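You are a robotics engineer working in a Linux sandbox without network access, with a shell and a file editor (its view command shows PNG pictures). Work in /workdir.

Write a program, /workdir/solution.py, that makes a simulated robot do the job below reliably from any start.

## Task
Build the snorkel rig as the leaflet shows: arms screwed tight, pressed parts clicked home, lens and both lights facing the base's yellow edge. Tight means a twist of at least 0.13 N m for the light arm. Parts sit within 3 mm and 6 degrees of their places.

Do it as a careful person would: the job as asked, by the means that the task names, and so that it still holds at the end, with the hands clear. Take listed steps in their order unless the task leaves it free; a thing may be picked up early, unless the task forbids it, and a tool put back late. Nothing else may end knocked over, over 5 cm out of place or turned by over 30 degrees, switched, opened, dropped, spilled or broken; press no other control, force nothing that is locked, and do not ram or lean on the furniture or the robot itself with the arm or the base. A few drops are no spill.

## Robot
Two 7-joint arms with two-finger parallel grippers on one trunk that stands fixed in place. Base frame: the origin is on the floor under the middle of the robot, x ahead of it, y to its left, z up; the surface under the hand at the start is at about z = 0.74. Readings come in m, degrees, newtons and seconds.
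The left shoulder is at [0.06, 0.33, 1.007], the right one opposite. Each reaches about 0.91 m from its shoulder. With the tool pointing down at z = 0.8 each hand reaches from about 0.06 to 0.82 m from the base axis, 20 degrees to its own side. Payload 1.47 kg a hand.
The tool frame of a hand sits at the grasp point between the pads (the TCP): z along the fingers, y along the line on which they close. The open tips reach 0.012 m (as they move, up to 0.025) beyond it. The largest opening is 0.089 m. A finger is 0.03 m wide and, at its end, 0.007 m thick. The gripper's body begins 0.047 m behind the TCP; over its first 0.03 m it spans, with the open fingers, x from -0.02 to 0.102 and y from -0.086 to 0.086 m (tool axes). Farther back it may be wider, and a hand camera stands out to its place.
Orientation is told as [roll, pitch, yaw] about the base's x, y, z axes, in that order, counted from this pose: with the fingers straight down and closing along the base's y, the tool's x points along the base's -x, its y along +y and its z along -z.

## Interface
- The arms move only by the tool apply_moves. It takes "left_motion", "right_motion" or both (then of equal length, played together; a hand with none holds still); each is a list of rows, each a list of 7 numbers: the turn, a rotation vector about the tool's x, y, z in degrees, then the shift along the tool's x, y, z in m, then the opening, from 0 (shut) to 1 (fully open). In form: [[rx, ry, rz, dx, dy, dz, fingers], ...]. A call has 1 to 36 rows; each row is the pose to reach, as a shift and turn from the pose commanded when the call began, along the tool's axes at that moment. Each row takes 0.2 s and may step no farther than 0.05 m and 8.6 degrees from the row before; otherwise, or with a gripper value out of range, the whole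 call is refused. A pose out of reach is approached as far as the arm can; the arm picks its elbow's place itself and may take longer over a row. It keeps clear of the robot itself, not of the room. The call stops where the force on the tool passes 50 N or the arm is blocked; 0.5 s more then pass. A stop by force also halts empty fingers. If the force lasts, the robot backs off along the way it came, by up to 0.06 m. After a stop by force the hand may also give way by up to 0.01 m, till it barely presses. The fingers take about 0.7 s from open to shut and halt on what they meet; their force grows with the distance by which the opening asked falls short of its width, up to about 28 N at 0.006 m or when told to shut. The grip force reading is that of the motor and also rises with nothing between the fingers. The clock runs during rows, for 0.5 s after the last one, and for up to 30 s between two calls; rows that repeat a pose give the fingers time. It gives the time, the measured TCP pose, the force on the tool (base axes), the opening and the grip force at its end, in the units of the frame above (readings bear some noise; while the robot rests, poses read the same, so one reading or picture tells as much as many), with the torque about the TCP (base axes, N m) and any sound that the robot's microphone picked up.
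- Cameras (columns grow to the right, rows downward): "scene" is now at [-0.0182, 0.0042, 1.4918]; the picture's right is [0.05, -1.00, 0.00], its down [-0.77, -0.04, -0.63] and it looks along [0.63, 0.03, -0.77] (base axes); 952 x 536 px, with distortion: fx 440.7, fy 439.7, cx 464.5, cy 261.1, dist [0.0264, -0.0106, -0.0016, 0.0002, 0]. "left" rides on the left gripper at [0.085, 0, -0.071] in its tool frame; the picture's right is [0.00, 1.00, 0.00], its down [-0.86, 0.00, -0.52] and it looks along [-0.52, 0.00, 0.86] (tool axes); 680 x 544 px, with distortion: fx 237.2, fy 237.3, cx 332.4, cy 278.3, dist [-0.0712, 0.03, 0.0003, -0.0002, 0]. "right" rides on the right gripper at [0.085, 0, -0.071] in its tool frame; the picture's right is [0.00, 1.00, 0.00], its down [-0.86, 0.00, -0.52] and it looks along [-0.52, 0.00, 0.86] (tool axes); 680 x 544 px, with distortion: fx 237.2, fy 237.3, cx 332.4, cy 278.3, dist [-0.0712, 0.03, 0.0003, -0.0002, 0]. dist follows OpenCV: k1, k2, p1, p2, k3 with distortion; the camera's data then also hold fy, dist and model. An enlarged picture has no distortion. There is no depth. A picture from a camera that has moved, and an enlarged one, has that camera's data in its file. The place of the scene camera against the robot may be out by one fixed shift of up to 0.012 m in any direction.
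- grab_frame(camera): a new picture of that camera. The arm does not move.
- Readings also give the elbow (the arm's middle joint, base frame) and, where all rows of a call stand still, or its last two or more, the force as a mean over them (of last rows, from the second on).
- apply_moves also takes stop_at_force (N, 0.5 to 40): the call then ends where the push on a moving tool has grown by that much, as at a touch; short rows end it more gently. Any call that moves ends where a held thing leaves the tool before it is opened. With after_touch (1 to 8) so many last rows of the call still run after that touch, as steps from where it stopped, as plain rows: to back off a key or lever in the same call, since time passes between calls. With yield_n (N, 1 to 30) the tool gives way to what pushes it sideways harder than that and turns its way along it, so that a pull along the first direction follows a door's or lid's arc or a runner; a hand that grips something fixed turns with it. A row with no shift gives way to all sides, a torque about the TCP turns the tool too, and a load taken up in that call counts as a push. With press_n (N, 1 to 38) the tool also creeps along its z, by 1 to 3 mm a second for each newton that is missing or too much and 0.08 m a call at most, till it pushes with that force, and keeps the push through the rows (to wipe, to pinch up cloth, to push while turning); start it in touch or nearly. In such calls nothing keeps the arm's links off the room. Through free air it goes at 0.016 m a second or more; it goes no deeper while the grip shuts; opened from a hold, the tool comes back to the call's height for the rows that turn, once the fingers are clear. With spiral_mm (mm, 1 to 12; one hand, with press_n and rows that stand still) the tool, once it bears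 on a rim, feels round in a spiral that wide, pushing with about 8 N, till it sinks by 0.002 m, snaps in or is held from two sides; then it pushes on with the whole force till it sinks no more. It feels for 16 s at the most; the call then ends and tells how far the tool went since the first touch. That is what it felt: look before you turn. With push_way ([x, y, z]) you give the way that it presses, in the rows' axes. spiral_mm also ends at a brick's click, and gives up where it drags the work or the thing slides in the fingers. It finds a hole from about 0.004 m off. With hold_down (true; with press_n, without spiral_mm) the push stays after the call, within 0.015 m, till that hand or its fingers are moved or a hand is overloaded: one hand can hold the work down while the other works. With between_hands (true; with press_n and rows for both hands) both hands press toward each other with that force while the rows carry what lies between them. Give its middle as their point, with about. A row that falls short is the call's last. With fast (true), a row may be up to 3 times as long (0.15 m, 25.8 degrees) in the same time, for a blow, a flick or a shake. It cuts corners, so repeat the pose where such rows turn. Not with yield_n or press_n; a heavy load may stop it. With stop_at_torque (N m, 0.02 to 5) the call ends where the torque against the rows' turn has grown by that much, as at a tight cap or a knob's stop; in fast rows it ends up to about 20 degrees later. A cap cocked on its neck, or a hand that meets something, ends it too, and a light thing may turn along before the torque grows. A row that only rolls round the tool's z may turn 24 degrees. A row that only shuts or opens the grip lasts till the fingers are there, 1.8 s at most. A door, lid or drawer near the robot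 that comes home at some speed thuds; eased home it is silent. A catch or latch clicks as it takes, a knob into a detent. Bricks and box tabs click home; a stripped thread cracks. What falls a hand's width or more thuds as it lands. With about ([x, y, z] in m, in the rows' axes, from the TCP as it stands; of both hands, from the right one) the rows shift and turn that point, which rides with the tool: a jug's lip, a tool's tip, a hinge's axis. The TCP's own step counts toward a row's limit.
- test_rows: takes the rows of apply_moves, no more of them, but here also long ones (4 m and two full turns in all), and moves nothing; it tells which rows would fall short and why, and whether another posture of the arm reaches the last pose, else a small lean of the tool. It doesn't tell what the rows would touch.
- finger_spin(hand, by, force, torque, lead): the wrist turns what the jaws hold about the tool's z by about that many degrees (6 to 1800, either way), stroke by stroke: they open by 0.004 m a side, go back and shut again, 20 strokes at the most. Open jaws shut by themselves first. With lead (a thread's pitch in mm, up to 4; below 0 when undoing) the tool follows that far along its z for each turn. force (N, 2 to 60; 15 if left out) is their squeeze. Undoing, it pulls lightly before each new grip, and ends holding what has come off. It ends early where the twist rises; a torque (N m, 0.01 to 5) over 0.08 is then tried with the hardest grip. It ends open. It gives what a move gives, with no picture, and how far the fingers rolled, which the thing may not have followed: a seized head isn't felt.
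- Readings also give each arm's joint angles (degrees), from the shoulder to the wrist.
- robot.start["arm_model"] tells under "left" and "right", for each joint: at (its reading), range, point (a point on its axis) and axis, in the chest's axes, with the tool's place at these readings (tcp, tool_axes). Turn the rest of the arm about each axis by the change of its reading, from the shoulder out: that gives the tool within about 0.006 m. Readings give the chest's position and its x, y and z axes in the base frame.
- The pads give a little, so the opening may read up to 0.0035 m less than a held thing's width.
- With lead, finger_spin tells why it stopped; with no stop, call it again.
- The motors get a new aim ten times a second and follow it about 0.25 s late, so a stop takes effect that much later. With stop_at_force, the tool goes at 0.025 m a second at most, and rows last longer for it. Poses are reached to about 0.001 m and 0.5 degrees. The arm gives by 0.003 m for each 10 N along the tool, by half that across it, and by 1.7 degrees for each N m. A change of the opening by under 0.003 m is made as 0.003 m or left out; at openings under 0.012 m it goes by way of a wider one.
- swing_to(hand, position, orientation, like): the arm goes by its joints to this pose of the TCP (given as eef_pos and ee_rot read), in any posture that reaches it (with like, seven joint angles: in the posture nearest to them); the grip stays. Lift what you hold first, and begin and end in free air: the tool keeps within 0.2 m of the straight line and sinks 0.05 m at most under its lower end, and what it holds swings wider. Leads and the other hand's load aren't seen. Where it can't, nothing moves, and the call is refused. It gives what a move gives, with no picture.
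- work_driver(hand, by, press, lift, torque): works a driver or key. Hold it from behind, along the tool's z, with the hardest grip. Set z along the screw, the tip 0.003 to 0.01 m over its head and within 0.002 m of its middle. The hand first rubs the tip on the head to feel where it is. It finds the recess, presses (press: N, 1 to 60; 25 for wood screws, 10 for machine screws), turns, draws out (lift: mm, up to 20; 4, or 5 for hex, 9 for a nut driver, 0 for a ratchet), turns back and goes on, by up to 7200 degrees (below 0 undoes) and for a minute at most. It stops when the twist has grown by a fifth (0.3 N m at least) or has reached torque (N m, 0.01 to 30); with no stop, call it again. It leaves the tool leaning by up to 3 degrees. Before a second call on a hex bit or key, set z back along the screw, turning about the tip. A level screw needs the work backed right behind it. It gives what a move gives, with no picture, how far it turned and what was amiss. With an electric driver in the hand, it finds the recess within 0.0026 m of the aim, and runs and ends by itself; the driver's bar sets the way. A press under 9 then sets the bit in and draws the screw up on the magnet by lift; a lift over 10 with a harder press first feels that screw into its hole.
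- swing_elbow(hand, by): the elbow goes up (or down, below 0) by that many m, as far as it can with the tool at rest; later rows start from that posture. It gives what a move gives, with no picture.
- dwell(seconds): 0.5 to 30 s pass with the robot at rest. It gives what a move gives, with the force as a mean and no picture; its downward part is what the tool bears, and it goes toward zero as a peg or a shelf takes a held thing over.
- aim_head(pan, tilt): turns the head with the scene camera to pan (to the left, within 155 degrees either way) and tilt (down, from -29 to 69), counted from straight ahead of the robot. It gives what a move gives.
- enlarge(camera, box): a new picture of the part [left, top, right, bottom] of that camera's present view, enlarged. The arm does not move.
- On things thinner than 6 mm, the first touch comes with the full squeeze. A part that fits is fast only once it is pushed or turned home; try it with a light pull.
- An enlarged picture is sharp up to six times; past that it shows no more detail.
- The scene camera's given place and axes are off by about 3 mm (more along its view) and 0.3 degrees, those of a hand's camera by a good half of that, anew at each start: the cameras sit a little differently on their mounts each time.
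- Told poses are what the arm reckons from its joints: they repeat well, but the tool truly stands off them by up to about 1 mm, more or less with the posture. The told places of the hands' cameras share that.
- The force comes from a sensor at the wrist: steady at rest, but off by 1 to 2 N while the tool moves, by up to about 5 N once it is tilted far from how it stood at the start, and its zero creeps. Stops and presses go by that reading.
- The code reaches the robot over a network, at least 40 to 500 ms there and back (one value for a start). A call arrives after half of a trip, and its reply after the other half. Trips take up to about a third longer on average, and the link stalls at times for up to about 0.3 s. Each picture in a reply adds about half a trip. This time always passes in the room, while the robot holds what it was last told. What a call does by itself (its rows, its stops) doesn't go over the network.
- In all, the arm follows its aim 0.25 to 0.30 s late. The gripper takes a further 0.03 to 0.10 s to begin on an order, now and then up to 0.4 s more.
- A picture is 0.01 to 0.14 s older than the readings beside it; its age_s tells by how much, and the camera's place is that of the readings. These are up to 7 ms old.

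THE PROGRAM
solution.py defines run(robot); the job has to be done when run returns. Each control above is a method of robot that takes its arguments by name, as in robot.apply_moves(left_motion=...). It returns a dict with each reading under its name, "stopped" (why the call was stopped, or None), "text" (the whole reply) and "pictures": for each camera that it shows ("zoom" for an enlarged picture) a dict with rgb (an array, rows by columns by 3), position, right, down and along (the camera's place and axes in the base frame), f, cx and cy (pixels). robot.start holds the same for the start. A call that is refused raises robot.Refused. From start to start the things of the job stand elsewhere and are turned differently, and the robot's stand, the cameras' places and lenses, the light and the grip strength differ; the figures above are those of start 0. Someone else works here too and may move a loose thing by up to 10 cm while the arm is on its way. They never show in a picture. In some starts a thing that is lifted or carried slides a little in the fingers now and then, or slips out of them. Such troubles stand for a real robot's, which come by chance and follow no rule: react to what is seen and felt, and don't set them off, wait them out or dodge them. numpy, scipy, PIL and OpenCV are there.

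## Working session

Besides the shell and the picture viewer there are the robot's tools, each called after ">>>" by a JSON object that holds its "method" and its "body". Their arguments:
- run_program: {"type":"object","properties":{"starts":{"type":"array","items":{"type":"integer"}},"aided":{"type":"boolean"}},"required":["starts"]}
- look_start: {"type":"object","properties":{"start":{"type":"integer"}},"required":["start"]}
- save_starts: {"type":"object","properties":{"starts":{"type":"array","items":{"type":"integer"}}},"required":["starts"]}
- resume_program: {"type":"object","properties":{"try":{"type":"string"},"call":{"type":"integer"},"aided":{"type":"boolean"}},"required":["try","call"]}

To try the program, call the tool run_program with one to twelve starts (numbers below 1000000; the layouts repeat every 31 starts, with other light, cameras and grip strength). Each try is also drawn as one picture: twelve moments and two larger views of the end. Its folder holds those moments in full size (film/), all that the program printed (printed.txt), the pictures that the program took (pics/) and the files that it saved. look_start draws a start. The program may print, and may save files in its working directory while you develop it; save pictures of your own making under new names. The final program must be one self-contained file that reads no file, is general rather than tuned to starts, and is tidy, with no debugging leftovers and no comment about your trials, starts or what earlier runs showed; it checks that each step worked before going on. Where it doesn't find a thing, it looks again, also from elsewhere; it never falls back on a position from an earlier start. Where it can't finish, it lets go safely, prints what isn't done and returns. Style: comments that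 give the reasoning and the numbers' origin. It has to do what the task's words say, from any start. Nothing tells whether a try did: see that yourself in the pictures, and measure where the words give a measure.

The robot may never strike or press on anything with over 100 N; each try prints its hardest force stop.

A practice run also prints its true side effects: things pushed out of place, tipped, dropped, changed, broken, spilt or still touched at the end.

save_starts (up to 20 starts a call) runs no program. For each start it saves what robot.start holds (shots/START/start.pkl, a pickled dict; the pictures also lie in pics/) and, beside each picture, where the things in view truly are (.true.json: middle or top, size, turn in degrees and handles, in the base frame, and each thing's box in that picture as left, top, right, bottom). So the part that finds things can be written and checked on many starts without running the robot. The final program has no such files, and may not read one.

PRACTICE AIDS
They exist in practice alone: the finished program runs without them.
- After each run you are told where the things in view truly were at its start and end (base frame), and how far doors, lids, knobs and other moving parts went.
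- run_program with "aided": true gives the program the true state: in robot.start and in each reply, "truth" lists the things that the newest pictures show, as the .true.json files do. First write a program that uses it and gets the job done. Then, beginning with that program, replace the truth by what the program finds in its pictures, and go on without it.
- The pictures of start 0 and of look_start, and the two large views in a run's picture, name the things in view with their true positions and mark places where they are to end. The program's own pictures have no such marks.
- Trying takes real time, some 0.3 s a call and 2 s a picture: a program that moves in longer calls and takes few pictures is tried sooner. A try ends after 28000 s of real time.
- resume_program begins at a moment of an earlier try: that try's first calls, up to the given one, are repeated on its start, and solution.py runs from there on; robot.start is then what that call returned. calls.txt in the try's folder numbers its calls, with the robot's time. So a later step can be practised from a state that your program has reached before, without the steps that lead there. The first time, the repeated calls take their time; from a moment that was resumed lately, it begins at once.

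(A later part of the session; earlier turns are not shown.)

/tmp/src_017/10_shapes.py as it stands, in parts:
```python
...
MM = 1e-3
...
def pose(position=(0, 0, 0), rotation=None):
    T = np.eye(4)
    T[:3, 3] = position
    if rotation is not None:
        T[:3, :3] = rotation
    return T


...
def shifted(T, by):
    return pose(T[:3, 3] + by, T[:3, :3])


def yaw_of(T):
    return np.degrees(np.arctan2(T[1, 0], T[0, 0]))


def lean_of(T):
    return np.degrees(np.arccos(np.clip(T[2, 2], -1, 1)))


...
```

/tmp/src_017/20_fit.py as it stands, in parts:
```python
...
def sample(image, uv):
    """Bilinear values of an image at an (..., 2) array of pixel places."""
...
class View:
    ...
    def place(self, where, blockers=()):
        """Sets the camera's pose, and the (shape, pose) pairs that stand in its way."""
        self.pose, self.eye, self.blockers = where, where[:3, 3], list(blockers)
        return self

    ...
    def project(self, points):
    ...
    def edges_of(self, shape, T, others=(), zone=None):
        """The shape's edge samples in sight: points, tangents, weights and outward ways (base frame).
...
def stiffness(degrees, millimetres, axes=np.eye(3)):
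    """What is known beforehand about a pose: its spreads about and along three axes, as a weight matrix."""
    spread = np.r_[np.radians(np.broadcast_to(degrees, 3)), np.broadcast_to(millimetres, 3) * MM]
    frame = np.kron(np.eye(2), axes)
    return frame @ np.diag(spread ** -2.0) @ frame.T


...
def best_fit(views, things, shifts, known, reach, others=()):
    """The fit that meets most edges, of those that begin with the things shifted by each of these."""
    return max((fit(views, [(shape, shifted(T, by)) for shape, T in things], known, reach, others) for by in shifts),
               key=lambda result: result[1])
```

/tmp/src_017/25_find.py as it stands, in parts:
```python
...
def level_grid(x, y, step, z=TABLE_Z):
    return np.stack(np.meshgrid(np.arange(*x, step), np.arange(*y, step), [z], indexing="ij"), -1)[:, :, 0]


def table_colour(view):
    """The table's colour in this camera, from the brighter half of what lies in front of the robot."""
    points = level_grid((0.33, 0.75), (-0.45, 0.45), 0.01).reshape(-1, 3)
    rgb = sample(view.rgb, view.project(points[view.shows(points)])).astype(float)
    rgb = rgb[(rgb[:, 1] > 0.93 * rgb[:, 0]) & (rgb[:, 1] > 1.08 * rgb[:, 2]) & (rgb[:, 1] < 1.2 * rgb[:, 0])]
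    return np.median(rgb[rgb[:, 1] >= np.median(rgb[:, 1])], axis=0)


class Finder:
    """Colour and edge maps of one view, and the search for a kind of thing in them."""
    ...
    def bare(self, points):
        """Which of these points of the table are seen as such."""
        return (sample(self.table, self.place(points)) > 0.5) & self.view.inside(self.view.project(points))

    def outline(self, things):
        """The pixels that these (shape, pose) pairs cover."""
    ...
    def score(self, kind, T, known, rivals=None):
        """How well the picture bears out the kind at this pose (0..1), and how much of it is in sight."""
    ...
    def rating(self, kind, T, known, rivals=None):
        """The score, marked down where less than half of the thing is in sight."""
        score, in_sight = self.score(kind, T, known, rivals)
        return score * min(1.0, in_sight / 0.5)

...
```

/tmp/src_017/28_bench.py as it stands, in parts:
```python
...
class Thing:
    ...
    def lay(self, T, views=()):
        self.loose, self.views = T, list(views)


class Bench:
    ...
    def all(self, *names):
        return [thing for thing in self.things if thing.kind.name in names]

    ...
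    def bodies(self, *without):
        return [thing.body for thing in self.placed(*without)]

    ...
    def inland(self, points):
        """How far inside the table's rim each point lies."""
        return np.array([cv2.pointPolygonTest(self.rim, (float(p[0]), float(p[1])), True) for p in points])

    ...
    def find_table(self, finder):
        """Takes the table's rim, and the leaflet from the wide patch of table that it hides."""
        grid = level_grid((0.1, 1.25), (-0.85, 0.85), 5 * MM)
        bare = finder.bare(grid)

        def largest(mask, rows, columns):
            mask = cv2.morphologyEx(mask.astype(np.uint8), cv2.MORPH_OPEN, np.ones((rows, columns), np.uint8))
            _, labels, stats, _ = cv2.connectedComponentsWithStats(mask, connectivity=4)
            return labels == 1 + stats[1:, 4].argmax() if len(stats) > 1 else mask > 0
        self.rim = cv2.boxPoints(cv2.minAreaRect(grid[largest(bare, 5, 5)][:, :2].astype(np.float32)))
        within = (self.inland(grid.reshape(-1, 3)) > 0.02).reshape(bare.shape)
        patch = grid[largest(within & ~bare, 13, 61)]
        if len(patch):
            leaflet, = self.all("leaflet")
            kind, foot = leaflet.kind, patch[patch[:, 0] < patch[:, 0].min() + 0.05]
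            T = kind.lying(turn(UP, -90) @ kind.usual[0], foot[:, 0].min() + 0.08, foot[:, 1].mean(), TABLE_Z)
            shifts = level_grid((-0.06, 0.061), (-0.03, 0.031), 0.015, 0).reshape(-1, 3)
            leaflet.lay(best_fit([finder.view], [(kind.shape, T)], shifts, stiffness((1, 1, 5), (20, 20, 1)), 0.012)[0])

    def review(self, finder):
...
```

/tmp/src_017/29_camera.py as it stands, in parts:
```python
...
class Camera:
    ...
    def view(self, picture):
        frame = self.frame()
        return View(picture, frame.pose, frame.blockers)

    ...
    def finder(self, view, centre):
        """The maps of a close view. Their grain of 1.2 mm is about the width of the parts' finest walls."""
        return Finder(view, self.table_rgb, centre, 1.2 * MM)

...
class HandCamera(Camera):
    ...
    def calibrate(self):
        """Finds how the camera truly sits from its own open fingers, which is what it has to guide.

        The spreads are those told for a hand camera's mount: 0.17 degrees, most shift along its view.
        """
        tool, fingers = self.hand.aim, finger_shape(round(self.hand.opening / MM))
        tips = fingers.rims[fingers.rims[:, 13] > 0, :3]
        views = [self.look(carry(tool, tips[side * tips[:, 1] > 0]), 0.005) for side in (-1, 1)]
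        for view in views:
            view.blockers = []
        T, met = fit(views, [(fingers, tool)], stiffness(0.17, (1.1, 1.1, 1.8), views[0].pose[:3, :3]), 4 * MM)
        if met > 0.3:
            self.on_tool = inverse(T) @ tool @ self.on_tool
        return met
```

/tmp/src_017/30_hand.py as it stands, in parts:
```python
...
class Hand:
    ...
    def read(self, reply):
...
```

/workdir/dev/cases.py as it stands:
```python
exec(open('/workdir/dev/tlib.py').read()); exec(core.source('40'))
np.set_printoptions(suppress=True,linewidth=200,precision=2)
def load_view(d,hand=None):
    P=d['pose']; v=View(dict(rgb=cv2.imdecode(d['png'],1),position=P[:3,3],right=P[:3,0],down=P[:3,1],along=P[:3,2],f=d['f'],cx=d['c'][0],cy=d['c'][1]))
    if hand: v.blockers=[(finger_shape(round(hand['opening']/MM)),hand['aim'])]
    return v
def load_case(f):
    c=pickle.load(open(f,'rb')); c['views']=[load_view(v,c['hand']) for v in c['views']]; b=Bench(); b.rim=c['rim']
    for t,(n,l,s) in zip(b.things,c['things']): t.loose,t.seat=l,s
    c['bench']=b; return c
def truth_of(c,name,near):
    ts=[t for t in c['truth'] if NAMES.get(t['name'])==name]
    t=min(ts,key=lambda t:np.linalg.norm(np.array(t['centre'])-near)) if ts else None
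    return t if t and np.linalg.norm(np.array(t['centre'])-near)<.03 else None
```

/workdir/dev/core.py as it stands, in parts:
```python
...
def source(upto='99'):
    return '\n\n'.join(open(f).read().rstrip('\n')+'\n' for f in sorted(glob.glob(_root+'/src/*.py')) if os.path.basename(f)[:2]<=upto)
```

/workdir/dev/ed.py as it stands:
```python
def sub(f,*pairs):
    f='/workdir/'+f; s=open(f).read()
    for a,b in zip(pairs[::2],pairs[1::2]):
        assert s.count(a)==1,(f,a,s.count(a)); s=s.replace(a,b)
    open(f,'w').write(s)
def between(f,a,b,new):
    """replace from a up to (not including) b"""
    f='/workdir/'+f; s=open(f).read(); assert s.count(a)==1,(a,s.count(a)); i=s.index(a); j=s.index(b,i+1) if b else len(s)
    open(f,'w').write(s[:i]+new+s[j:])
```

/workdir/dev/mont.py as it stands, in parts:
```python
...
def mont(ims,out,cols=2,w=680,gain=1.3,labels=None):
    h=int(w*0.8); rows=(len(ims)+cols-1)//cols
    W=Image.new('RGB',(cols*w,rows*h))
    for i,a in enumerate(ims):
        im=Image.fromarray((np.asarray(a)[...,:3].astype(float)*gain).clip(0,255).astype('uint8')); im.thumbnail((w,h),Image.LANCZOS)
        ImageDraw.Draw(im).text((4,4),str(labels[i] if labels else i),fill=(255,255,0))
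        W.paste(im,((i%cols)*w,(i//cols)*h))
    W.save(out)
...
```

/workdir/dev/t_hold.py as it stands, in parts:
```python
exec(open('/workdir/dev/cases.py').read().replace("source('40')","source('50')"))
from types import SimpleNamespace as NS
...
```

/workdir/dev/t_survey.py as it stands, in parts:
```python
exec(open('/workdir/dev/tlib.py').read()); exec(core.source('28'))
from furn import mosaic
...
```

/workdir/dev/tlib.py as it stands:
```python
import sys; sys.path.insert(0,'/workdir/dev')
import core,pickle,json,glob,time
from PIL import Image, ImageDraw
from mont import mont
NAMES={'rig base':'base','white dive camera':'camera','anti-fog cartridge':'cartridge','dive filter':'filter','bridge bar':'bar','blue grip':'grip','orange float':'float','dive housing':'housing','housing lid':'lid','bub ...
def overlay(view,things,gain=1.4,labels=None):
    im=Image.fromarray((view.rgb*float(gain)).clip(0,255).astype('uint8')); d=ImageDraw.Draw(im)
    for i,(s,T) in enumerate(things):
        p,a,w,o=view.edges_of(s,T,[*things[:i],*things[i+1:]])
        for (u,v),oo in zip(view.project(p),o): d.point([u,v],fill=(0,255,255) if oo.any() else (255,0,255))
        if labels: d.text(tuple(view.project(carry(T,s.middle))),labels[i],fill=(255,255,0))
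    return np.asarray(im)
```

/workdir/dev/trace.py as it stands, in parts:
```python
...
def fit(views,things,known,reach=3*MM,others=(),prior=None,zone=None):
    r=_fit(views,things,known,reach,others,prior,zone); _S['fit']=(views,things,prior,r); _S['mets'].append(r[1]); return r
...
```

View /workdir/pics/m.png

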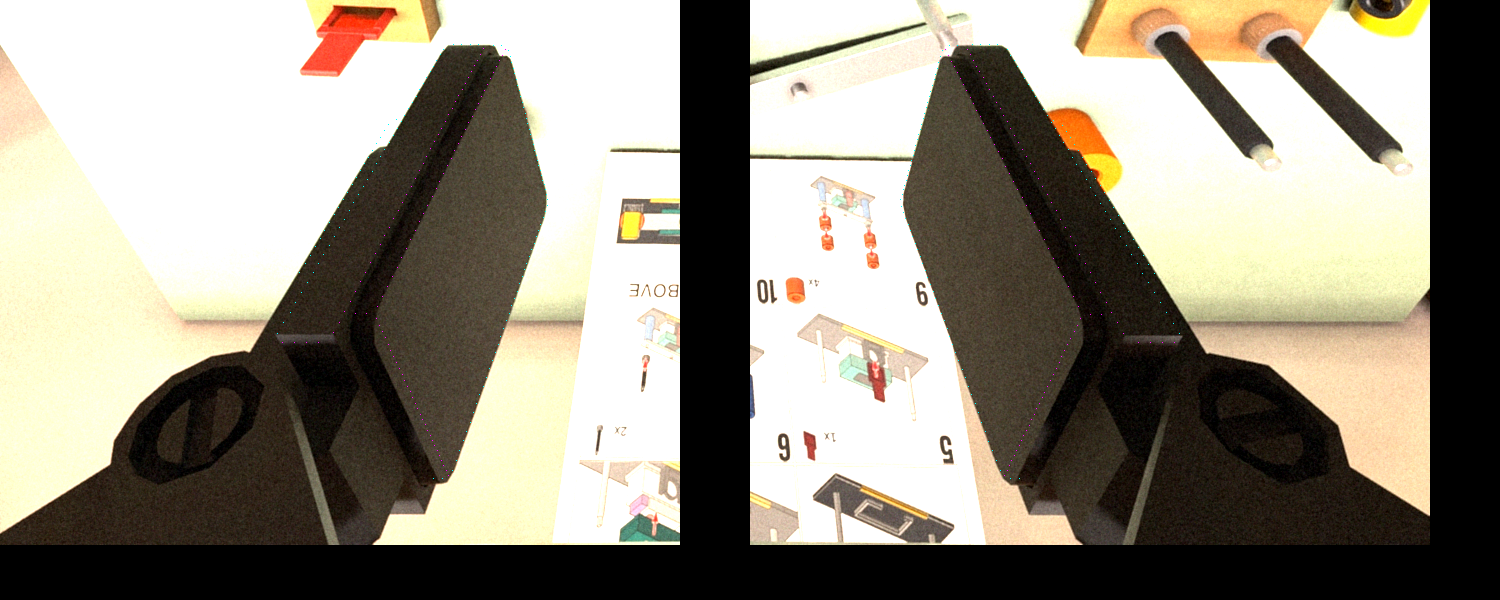

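```bash
cd /workdir && cat > /tmp/e.py <<'EOF'
exec(open('/workdir/dev/ed.py').read())
sub('src/29_camera.py','''        The spreads are those told for a hand camera's mount: 0.17 degrees, most shift along its view.
        """''','''        The spreads are those told for a hand camera's mount: 0.17 degrees, most shift along its view.
        A finger's edges lie 2.5 mm apart, so the fit is begun at that spacing, out to three spreads.
        """''',
'''        T, met = fit(views, [(fingers, tool)], stiffness(0.17, (1.1, 1.1, 1.8), views[0].pose[:3, :3]), 4 * MM)
''','''        axes = views[0].pose[:3, :3]
        shifts = np.array([*itertools.product(range(-1, 2), range(-1, 2), range(-3, 4))]) @ axes.T * 2.5 * MM
        T, met = best_fit(views, [(fingers, tool)], shifts, stiffness(0.17, (1.5, 1.5, 2.5), axes), 3 * MM)
''')
EOF
python3 /tmp/e.py
cat > /tmp/a.py <<'EOF'
exec(open('/workdir/dev/cases.py').read().replace("source('40')","source('28')"))
for f_ in sorted(glob.glob('runs/01[3-7]*/cases/001_survey.pkl')):
    c=load_case(f_); v=c['views'][0]; C=np.array([.6,0,.74]); rgb=table_colour(v)
    f=Finder(v,rgb,C); b=Bench(); t0=time.time(); b.find_table(f); l,=b.all('leaflet')
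    T,met=fit([v],[l.body],stiffness(.01,.01),1*MM)
    print(f_[5:17],round(time.time()-t0,1),l.pose[:3,3].round(3),round(yaw_of(l.pose)),round(met,2),round(f.rating(l.kind,l.pose,[]),2),b.rim[:,0].max().round(2),[ (t['name'],np.round(t['centre'],3)) for t in c['truth'] if 'leaf' in t['name']])
EOF
python3 /tmp/a.py; cat dev/t_survey.py | head -30
```

```text
013_start0/c 0.4 [ 0.86 -0.02  0.74] -90 0.91 0.41 1.03 []
013_start1/c 0.4 [ 0.81 -0.12  0.74] -90 0.92 0.42 0.98 []
013_start2/c 0.4 [0.85 0.03 0.74] -88 0.87 0.4 1.03 []
013_start4/c 0.4 [ 0.8  -0.18  0.73] -89 0.84 0.39 0.97 []
013_start5/c 0.4 [ 0.79 -0.15  0.74] -92 0.89 0.41 0.98 []
013_start6/c 0.4 [ 0.76 -0.04  0.75] -89 0.98 0.83 0.98 []
014_start4/c 0.4 [ 0.79 -0.2   0.74] -87 0.81 0.41 0.97 []
014_start5/c 0.4 [ 0.78 -0.15  0.74] -92 0.94 0.43 0.98 []
015_start0/c 0.4 [ 0.86 -0.02  0.74] -90 0.91 0.41 1.03 []
015_start4/c 0.4 [ 0.8  -0.18  0.74] -90 0.73 0.4 0.97 []
016_start0/c 0.4 [ 0.86 -0.02  0.74] -90 0.91 0.41 1.03 []
016_start1/c 0.4 [ 0.81 -0.12  0.74] -90 0.93 0.42 0.98 []
016_start17/ 0.4 [0.8  0.01 0.75] -88 0.96 0.81 1.03 []
016_start34/ 0.4 [ 0.88 -0.04  0.74] -88 0.83 0.4 1.07 []
016_start38/ 0.5 [0.78 0.05 0.75] -91 0.99 0.84 1.02 []
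016_start44/ 0.4 [ 0.87 -0.09  0.74] -89 0.9 0.4 1.05 []
017_start10/ 0.5 [ 0.82 -0.07  0.74] -90 0.93 0.42 1.0 []
017_start11/ 0.5 [ 0.78 -0.09  0.74] -91 1.0 0.82 0.98 []
017_start12/ 0.4 [0.75 0.08 0.74] -90 0.99 0.79 0.99 []
017_start2/c 0.4 [0.84 0.03 0.74] -92 0.79 0.41 1.03 []
017_start3/c 0.5 [ 0.89 -0.02  0.74] -90 0.82 0.38 1.09 []
017_start5/c 0.5 [ 0.78 -0.15  0.74] -92 0.94 0.43 0.98 []
017_start8/c 0.5 [0.86 0.04 0.74] -90 0.87 0.42 1.04 []
017_start9/c 0.5 [ 0.85 -0.07  0.74] -91 0.94 0.39 1.04 []
exec(open('/workdir/dev/tlib.py').read()); exec(core.source('28'))
from furn import mosaic
ims=[]
def compare(b,truth):
    out=[];seen=set()
    for t in truth:
        k=(t['name'],tuple(t['centre']))
        if k in seen or t['name'] not in NAMES: continue
        seen.add(k); c=[x for x in b.all(NAMES[t['name']]) if x.pose is not None]
        if not c: out.append(f"MISSING {t['name']}"); continue
        x=min(c,key=lambda x:np.linalg.norm(x.middle-t['centre'])); e=(x.middle-t['centre'])*1e3
        dy=wrapped(yaw_of(x.pose)-t['yaw'],x.kind.period) if x.kind.period and t['tilt']<20 else 0
        out.append((x.kind.name,e,dy,lean_of(x.pose)-t['tilt']))
    med=np.median([o[1] for o in out if not isinstance(o,str)],0)
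    return f'med {med.round(1)} '+' '.join(o if isinstance(o,str) else f'{o[0]}:{(o[1]-med).round()},{o[2]:.0f},{o[3]:.0f}' for o in out if isinstance(o,str) or np.abs(o[1]-med).max()>4 or abs(o[2])>3 or abs(o[3])>4)
if __name__=='__main__':
  for f_ in sys.argv[1:]:
    d=pickle.load(open(f_,'rb')); v=View(mosaic(d['tiles']) if 'tiles' in d else d['pic'])
    t0=time.time(); f=Finder(v,table_colour(v),np.array([.6,0,.74])); b=Bench(); b.find_table(f); t1=time.time(); b.seek(f,b.missing() and [t for t in b.things if t.pose is None],FROM_AFAR); [setattr(t,'score',f.rating(t.kind,t.pose,b.bodies(t)) if t.pose is not None else 0) for t in b.things if t.kind.name!='leaflet']
    print(f_,round(t1-t0,1),round(time.time()-t1,1),' '.join(f"{t.kind.name}:{getattr(t,'score',0):.2f}" for t in b.things if getattr(t,'score',1)<0.78)); print('   ',compare(b,d['truth']))
    ims.append(overlay(v,b.bodies(),labels=[t.kind.name for t in b.placed()]))
  ims=ims[-2:]
  W=Image.new('RGB',(ims[0].shape[1],sum(i.shape[0] for i in ims)))
  for i,a in enumerate(ims): W.paste(Image.fromarray(a),(0,i*ims[0].shape[0]))
  W.save('pics/m.png')
```

```bash
cd /workdir && cat > /tmp/a.py <<'EOF'
exec(open('/workdir/dev/cases.py').read().replace("source('40')","source('28')"))
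ims=[]
for r in ('017_start12','016_start0','017_start11','017_start2'):
    c=load_case(f'runs/{r}/cases/001_survey.pkl'); v=c['views'][0]; C=np.array([.6,0,.74]); rgb=table_colour(v)
    f=Finder(v,rgb,C); b=Bench(); b.find_table(f); l,=b.all('leaflet')
    im=Image.fromarray(v.rgb); d=ImageDraw.Draw(im)
    for T,col in ((l.pose,(255,0,0)),(c['bench'].all('leaflet')[0].pose,(0,0,255))):
        for u,w in v.project(v.edges_of(l.kind.shape,T)[0]): d.ellipse([u-2,w-2,u+2,w+2],fill=col)
    ims.append(im.crop((550,0,1350,480))); print(f.score(l.kind,l.pose,[]),lean_of(l.pose))
mont(ims,'pics/m.png',cols=2,w=700,gain=1.2,labels=['']*4)
EOF
python3 /tmp/a.py
```

```text
(np.float64(0.7946249208743468), np.float64(1.0)) 30.111797945806906
(np.float64(0.4134636334305614), np.float64(1.0)) 29.545490770528854
(np.float64(0.8195496580336541), np.float64(1.0)) 30.138833791421728
(np.float64(0.409427009193641), np.float64(1.0)) 30.59368751853742
```

View /workdir/pics/m.png

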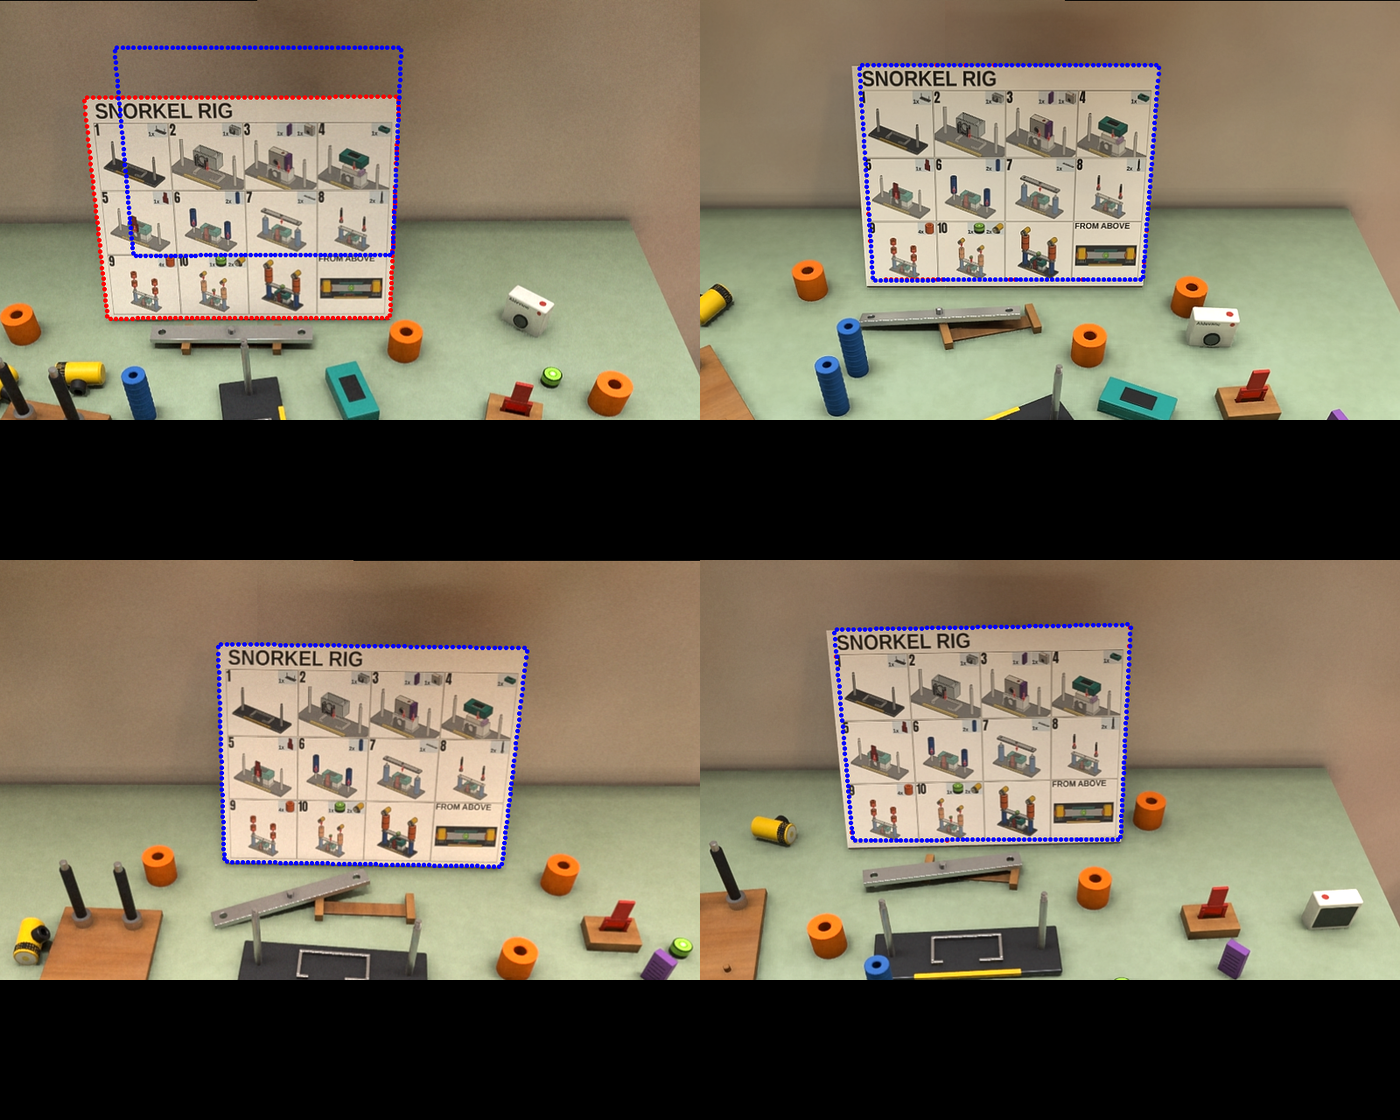

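```bash
cd /workdir && cat > /tmp/e.py <<'EOF'
exec(open('/workdir/dev/ed.py').read())
sub('src/28_bench.py','''            shifts = level_grid((-0.06, 0.061), (-0.03, 0.031), 0.015, 0).reshape(-1, 3)
            leaflet.lay(best_fit([finder.view], [(kind.shape, T)], shifts, stiffness((1, 1, 5), (20, 20, 1)), 0.012)[0])
''','''            fits = [fit([finder.view], [(kind.shape, shifted(T, by))], stiffness((1, 1, 5), (20, 20, 1)), 0.012)[0]
                    for by in level_grid((-0.18, 0.1), (-0.06, 0.061), 0.015, 0).reshape(-1, 3)]
            leaflet.lay(max(fits, key=lambda P: finder.rating(kind, P, [])))
''')
EOF
python3 /tmp/e.py
cat > /tmp/a.py <<'EOF'
exec(open('/workdir/dev/cases.py').read().replace("source('40')","source('28')"))
ims=[]
for f_ in sorted(glob.glob('runs/01[67]*/cases/001_survey.pkl')):
    c=load_case(f_); v=c['views'][0]; C=np.array([.6,0,.74]); rgb=table_colour(v)
    f=Finder(v,rgb,C); b=c['bench']; t0=time.time(); b.find_table(f); l,=b.all('leaflet')
    grid=level_grid((0.2,1.1),(-.8,.8),4*MM); P=grid.reshape(-1,3)
    t1=time.time()
    known=cv2.dilate(f.outline(b.bodies()).astype(np.uint8),np.ones((7,7)))
    odd=(~f.bare(grid))&(sample(known,f.place(grid))==0)&(b.inland(P)>.015).reshape(grid.shape[:2])
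    o2=cv2.morphologyEx(odd.astype(np.uint8),cv2.MORPH_OPEN,np.ones((3,3),np.uint8))
    n,lab,st,cen=cv2.connectedComponentsWithStats(o2)
    print(f_[5:17],round(t1-t0,1),round(time.time()-t1,2),l.pose[:3,3].round(3),round(f.rating(l.kind,l.pose,[]),2),st[1:,4].tolist())
    im=sample(v.rgb,v.project(grid)).copy(); im[odd]=(255,255,0); im[o2>0]=(255,0,0); ims.append(Image.fromarray(im[::-1,::-1]))
W=Image.new('RGB',(1600,225*4))
for i,im in enumerate(ims): W.paste(im,(i%4*400,i//4*225))
W.save('pics/m.png')
EOF
python3 /tmp/a.py
```

```text
016_start0/c 1.6 0.08 [ 0.84 -0.02  0.74] 0.5 [62]
016_start1/c 1.6 0.08 [ 0.79 -0.11  0.74] 0.48 [485, 19]
016_start17/ 1.8 0.08 [0.8  0.01 0.75] 0.81 [44]
016_start34/ 1.8 0.09 [ 0.86 -0.03  0.74] 0.51 []
016_start38/ 1.7 0.09 [0.78 0.05 0.75] 0.84 [12, 12, 9]
016_start44/ 1.7 0.09 [ 0.84 -0.08  0.74] 0.58 [9, 45]
017_start10/ 1.8 0.09 [ 0.8  -0.06  0.74] 0.53 [378, 216]
017_start11/ 1.6 0.08 [ 0.78 -0.09  0.74] 0.82 [598, 30]
017_start12/ 1.7 0.08 [0.75 0.08 0.74] 0.79 [12, 598, 16, 15, 307]
017_start2/c 1.8 0.09 [0.83 0.04 0.74] 0.48 [66, 55]
017_start3/c 1.8 0.09 [ 0.88 -0.03  0.74] 0.55 []
017_start5/c 1.8 0.08 [ 0.77 -0.15  0.74] 0.54 [522, 22]
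017_start8/c 1.9 0.09 [0.84 0.05 0.74] 0.55 [55]
017_start9/c 2.0 0.09 [ 0.84 -0.08  0.74] 0.64 [122]
```

View /workdir/pics/m.png

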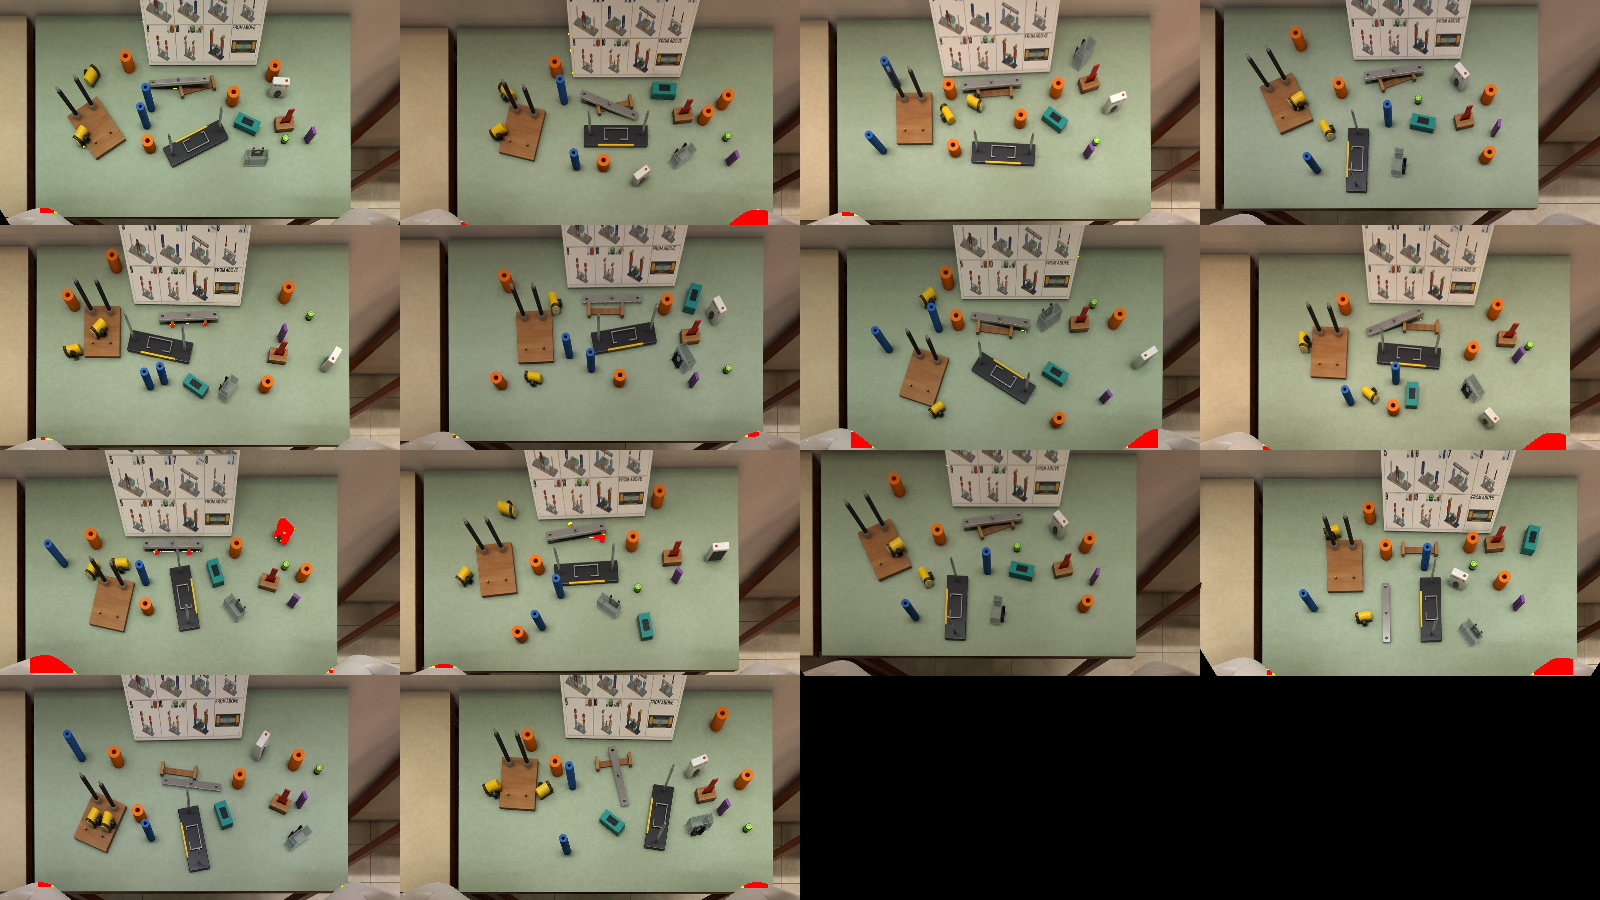

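```bash
cd /workdir && grep -h "finge" runs/017_start{10,8,2,9}/log.txt runs/016*/log.txt | sed 's/  */ /g; s/{.by.: //; s/, .lead.*torque.: 0.19}//' | cut -c1-230 | head -40; W=200 dev/lg 017_start8 | sed -n '/===== arm \[100/,/===== float/p' | head -40
```

```text
[649s c265] finge l 1440 d[-0.7 1.2 3.6] F[0.8, -0.2, 0.6] Tz0.02 w24.8 the twist at the wrist rose to the torque asked for {'fingers rolled': 1049.0, 'strokes': 9}
[694s c266] finge l -540 d[-1.4 0.6 4.5] F[0.7, 0.0, 0.5] Tz0.01 w24.8 {'fingers rolled': -540.0, 'strokes': 5}
[780s c284] finge l 1440 d[-1.1 -0.4 1.6] F[0.8, 0.0, 0.1] Tz0.01 w24.8 the twist at the wrist rose to the torque asked for {'fingers rolled': 536.0, 'strokes': 7}
[884s c309] finge l 1440 d[-0.8 0.5 3.5] F[0.6, 0.5, 0.5] Tz0.01 w24.8 {'fingers rolled': 1090.0, 'strokes': 7}
[903s c310] finge l 1440 d[-0.9 0.6 3.3] F[0.8, 0.4, 0.4] Tz0.01 w24.8 the twist at the wrist rose to the torque asked for {'fingers rolled': 1.0, 'strokes': 2}
[952s c311] finge l -540 d[-1.3 1.5 5. ] F[1.1, -0.1, 0.4] Tz0.01 w24.8 {'fingers rolled': -540.0, 'strokes': 5}
[566s c286] finge l 1440 d[2. 0.4 1.2] F[0.2, 0.0, 0.2] Tz0.0 w24.8 {'fingers rolled': 1090.0, 'strokes': 7}
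[585s c287] finge l 1440 d[2. 0.2 1.1] F[0.7, 0.2, 0.1] Tz-0.01 w24.8 the twist at the wrist rose to the torque asked for {'fingers rolled': 1.0, 'strokes': 2}
[688s c313] finge l 1440 d[1.3 1.4 7.6] F[0.0, 0.1, 0.0] Tz-0.02 w24.8 the twist at the wrist rose to the torque asked for {'fingers rolled': 1061.0, 'strokes': 8}
[726s c314] finge l -540 d[-0.2 2.1 8.8] F[0.3, 0.1, 0.2] Tz-0.02 w24.8 {'fingers rolled': -540.0, 'strokes': 4}
[787s c332] finge l 1440 d[1.4 0.9 0.9] F[0.6, 0.0, 0.4] Tz-0.02 w24.8 the twist at the wrist rose to the torque asked for {'fingers rolled': 527.0, 'strokes': 5}
[627s c286] finge l 1440 d[0.9 0.2 1. ] F[0.1, -0.2, 0.3] Tz0.0 w24.8 {'fingers rolled': 1100.0, 'strokes': 7}
[647s c287] finge l 1440 d[ 0.9 -0.3 0.9] F[0.4, -0.5, 0.6] Tz0.0 w24.8 the twist at the wrist rose to the torque asked for {'fingers rolled': 1.0, 'strokes': 2}
[745s c313] finge l 1440 d[ 0.8 -0.1 0.3] F[-0.2, -0.3, 0.3] Tz0.0 w24.8 {'fingers rolled': 1080.0, 'strokes': 7}
[764s c314] finge l 1440 d[ 1.1 -0.4 0.1] F[0.3, -0.2, 0.6] Tz0.0 w24.8 the twist at the wrist rose to the torque asked for {'fingers rolled': 10.0, 'strokes': 2}
[556s c267] finge r 1440 d[ 1. 5.5 -1.1] F[0.1, 0.5, 0.6] Tz0.0 w24.9 {'fingers rolled': 1090.0, 'strokes': 7}
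[575s c268] finge r 1440 d[ 1. 5.4 -1.1] F[0.0, 1.0, 0.5] Tz-0.01 w24.9 the twist at the wrist rose to the torque asked for {'fingers rolled': 1.0, 'strokes': 2}
[678s c292] finge l 1440 d[-0.9 0.5 0.6] F[0.7, 0.1, -0.4] Tz0.01 w24.9 {'fingers rolled': 1080.0, 'strokes': 7}
[698s c293] finge l 1440 d[-1.1 1. 0.5] F[0.6, 0.1, -0.4] Tz0.01 w24.9 the twist at the wrist rose to the torque asked for {'fingers rolled': 10.0, 'strokes': 2}
[544s c284] finge l 1440 d[ 0.4 -1. 1.7] F[0.4, -0.1, 0.5] Tz0.01 w24.8 {'fingers rolled': 1090.0, 'strokes': 7}
[562s c285] finge l 1440 d[ 0.5 -1. 2.1] F[0.5, -0.3, 0.4] Tz0.02 w24.8 the twist at the wrist rose to the torque asked for {'fingers rolled': 1.0, 'strokes': 2}
[658s c310] finge l 1440 d[-1. 0.4 2.7] F[0.7, 0.2, 0.7] Tz0.01 w24.8 {'fingers rolled': 1100.0, 'strokes': 7}
[677s c311] finge l 1440 d[-1.5 0.7 2.3] F[0.5, 0.1, 0.8] Tz0.0 w24.8 the twist at the wrist rose to the torque asked for {'fingers rolled': 1.0, 'strokes': 2}
[569s c273] finge l 1440 d[0.7 1. 0.6] F[-0.5, 0.2, 0.2] Tz-0.01 w25.0 {'fingers rolled': 1090.0, 'strokes': 7}
[588s c274] finge l 1440 d[0.6 1. 0.5] F[-0.8, -0.1, -0.1] Tz0.0 w25.0 the twist at the wrist rose to the torque asked for {'fingers rolled': 1.0, 'strokes': 2}
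[727s c321] finge r 1440 d[-3. -0.6 -0.3] F[0.3, 0.7, 0.0] Tz0.01 w25.0 {'fingers rolled': 1090.0, 'strokes': 7}
[745s c322] finge r 1440 d[-2.8 -0.5 -0.3] F[0.1, 0.6, 0.0] Tz0.01 w25.0 the twist at the wrist rose to the torque asked for {'fingers rolled': 1.0, 'strokes': 2}
[691s c289] finge l 1440 d[ 1.4 0.8 -0.5] F[-0.9, 0.2, 0.4] Tz0.01 w24.7 {'fingers rolled': 1100.0, 'strokes': 7}
[710s c290] finge l 1440 d[ 1.6 1.6 -0.4] F[-1.0, 0.1, 0.3] Tz0.02 w24.7 the twist at the wrist rose to the torque asked for {'fingers rolled': 1.0, 'strokes': 2}
[815s c316] finge l 1440 d[ 0.7 -0.6 1.2] F[-1.1, 0.1, 0.4] Tz0.01 w24.7 {'fingers rolled': 1080.0, 'strokes': 7}
[835s c317] finge l 1440 d[ 0.7 -0.9 0.7] F[-0.9, 0.2, 0.3] Tz0.02 w24.7 the twist at the wrist rose to the torque asked for {'fingers rolled': 10.0, 'strokes': 2}
[750s c417] finge l 1440 d[-0.5 -0.4 2.1] F[0.5, 0.1, -0.2] Tz0.03 w24.7 the twist at the wrist rose to the torque asked for {'fingers rolled': 1061.0, 'strokes': 8}
[858s c442] finge l 1440 d[-2.1 1.1 1.4] F[0.1, 0.3, -0.5] Tz0.03 w24.7 the twist at the wrist rose to the torque asked for {'fingers rolled': 1060.0, 'strokes': 8}
[463s c244] finge l 1440 d[-0.7 0.4 0.5] F[0.1, -0.3, 0.3] Tz0.01 w25.0 {'fingers rolled': 1080.0, 'strokes': 7}
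[482s c245] finge l 1440 d[-0.4 0.4 0.4] F[0.3, -0.4, 0.3] Tz0.01 w25.0 the twist at the wrist rose to the torque asked for {'fingers rolled': 1.0, 'strokes': 2}
[578s c269] finge l 1440 d[-1. -0.7 -1.2] F[0.2, -0.2, 0.1] Tz0.01 w25.0 {'fingers rolled': 1090.0, 'strokes': 7}
[597s c270] finge l 1440 d[-0.7 0.1 -1.5] F[-0.1, -0.3, 0.1] Tz0.01 w25.0 the twist at the wrist rose to the torque asked for {'fingers rolled': 1.0, 'strokes': 2}
[521s c265] finge l 1440 d[-1.2 -0.1 0.2] F[0.2, -0.2, 0.2] Tz0.01 w24.8 {'fingers rolled': 1080.0, 'strokes': 7}
[540s c266] finge l 1440 d[-1. 0. 0.1] F[0.4, 0.0, 0.2] Tz0.01 w24.8 the twist at the wrist rose to the torque asked for {'fingers rolled': 1.0, 'strokes': 2}
[667s c312] finge r 1440 d[-1.3 -0.3 0.2] F[-0.2, -0.6, 0.0] Tz0.03 w24.8 {'fingers rolled': 1080.0, 'strokes': 7}
587c290 ===== arm [100 0 104] cpu126
595c292 swing l [-35 -28 -2 122 -1 87 3] [-142 52 136 119 -34 101 40] 4s 
595c293 route arm 0.1s l0(0.2)d42w16 l0(0.4)d42w16
600c297 go l [576 392 899]y180l[0 0] 6s 
600c298 inspect arm l [576.7 390.7 752.1]y0.0l0.2 d[0.6 -1.8 0.1]r[0.3 0 0 ] 0.72 n1 err[-0.4 0.5 0.2]t0/0 #69
604c301 inspect arm l d[0.2 0 0.4]r[0.1 0.1 0 ] 0.74 n2 err[-0.2 0.5 0.6]t0/0 #70
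613c307 go l [299 1 961]y131l[0 0] 4s 
613c310 hold arm w16.0 d[-0.2 -0.1 0 ]r[-0.3 -0.5 0 ] [0.7 0.74] err[-1.1 0.4 0.2]t0/1 #71
613c310 rig d[0.2 -2.4 -1.1]r[-0.2 0.1 0.4] met0.73/7 err[-0.6 0.4 -0.9]y0t0/0 #72
613c310 mouth base d[-0.3 0.4 0 ]r[0 0 0] met0.89 #73
620c312 apply l d[0.3 0.5 4.8] F[0.6, 0.2, 0.1] Tz-0.02 w16.0 FORCE 
688c313 finge l {'by': 1440, 'lead': np.float64(1.25), 'torque': 0.19} d[1.3 1.4 7.6] F[0.0, 0.1, 0.0] Tz-0.02 w24.8 the twist at the wrist rose to the torque asked for {'fingers rolled': 1061.0, 'str
726c314 finge l {'by': -540, 'lead': np.float64(-1.25), 'torque': 0.19} d[-0.2 2.1 8.8] F[0.3, 0.1, 0.2] Tz-0.02 w24.8 {'fingers rolled': -540.0, 'strokes': 4}
728c317 LOW verify arm loose d[-0.3 -1.5 3.3]r[-0.3 -0.1 -0.1] [0.67 0.67 1 ] err[0.5 0.5 0.5]t0/0 #74
728c317 TROUBLE the arm isn't home
728c317 ===== arm [100 0 104] cpu131
733c320 route arm 0.1s l0(0.2)d42w16 l0(0.2)d42w16
739c324 go l [335 -2 993]y131l[0 0] 6s 
739c325 inspect arm l [334.1 -1.1 845.3]y-48.9l0.2 d[-0.5 0.2 -1.1]r[-0.1 -0.2 0 ] 0.75 n2 err[0 0.8 -0.6]t0/0 #75
743c328 LOW inspect arm l d[-0.5 0.4 -1.3]r[-0.2 -0.2 -0.1] 0.55 n3 err[-0.5 1.2 -1.9]t0/0 #76
750c331 apply l d[0 0.4 1.1] F[-0.1, -0.1, 0.2] Tz-0.04 w15.6 FORCE 
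787c332 finge l {'by': 1440, 'lead': np.float64(1.25), 'torque': 0.19} d[1.4 0.9 0.9] F[0.6, 0.0, 0.4] Tz-0.02 w24.8 the twist at the wrist rose to the torque asked for {'fingers rolled': 527.0, 'stro
789c335 verify arm seated d[-0.9 -2.5 0.3]r[0 0.2 0 ] [0.69 0.69 1 ] err[0.8 0 -0.4]t0/0 #77
789c335 ===== float [-100 0 120] cpu136
```

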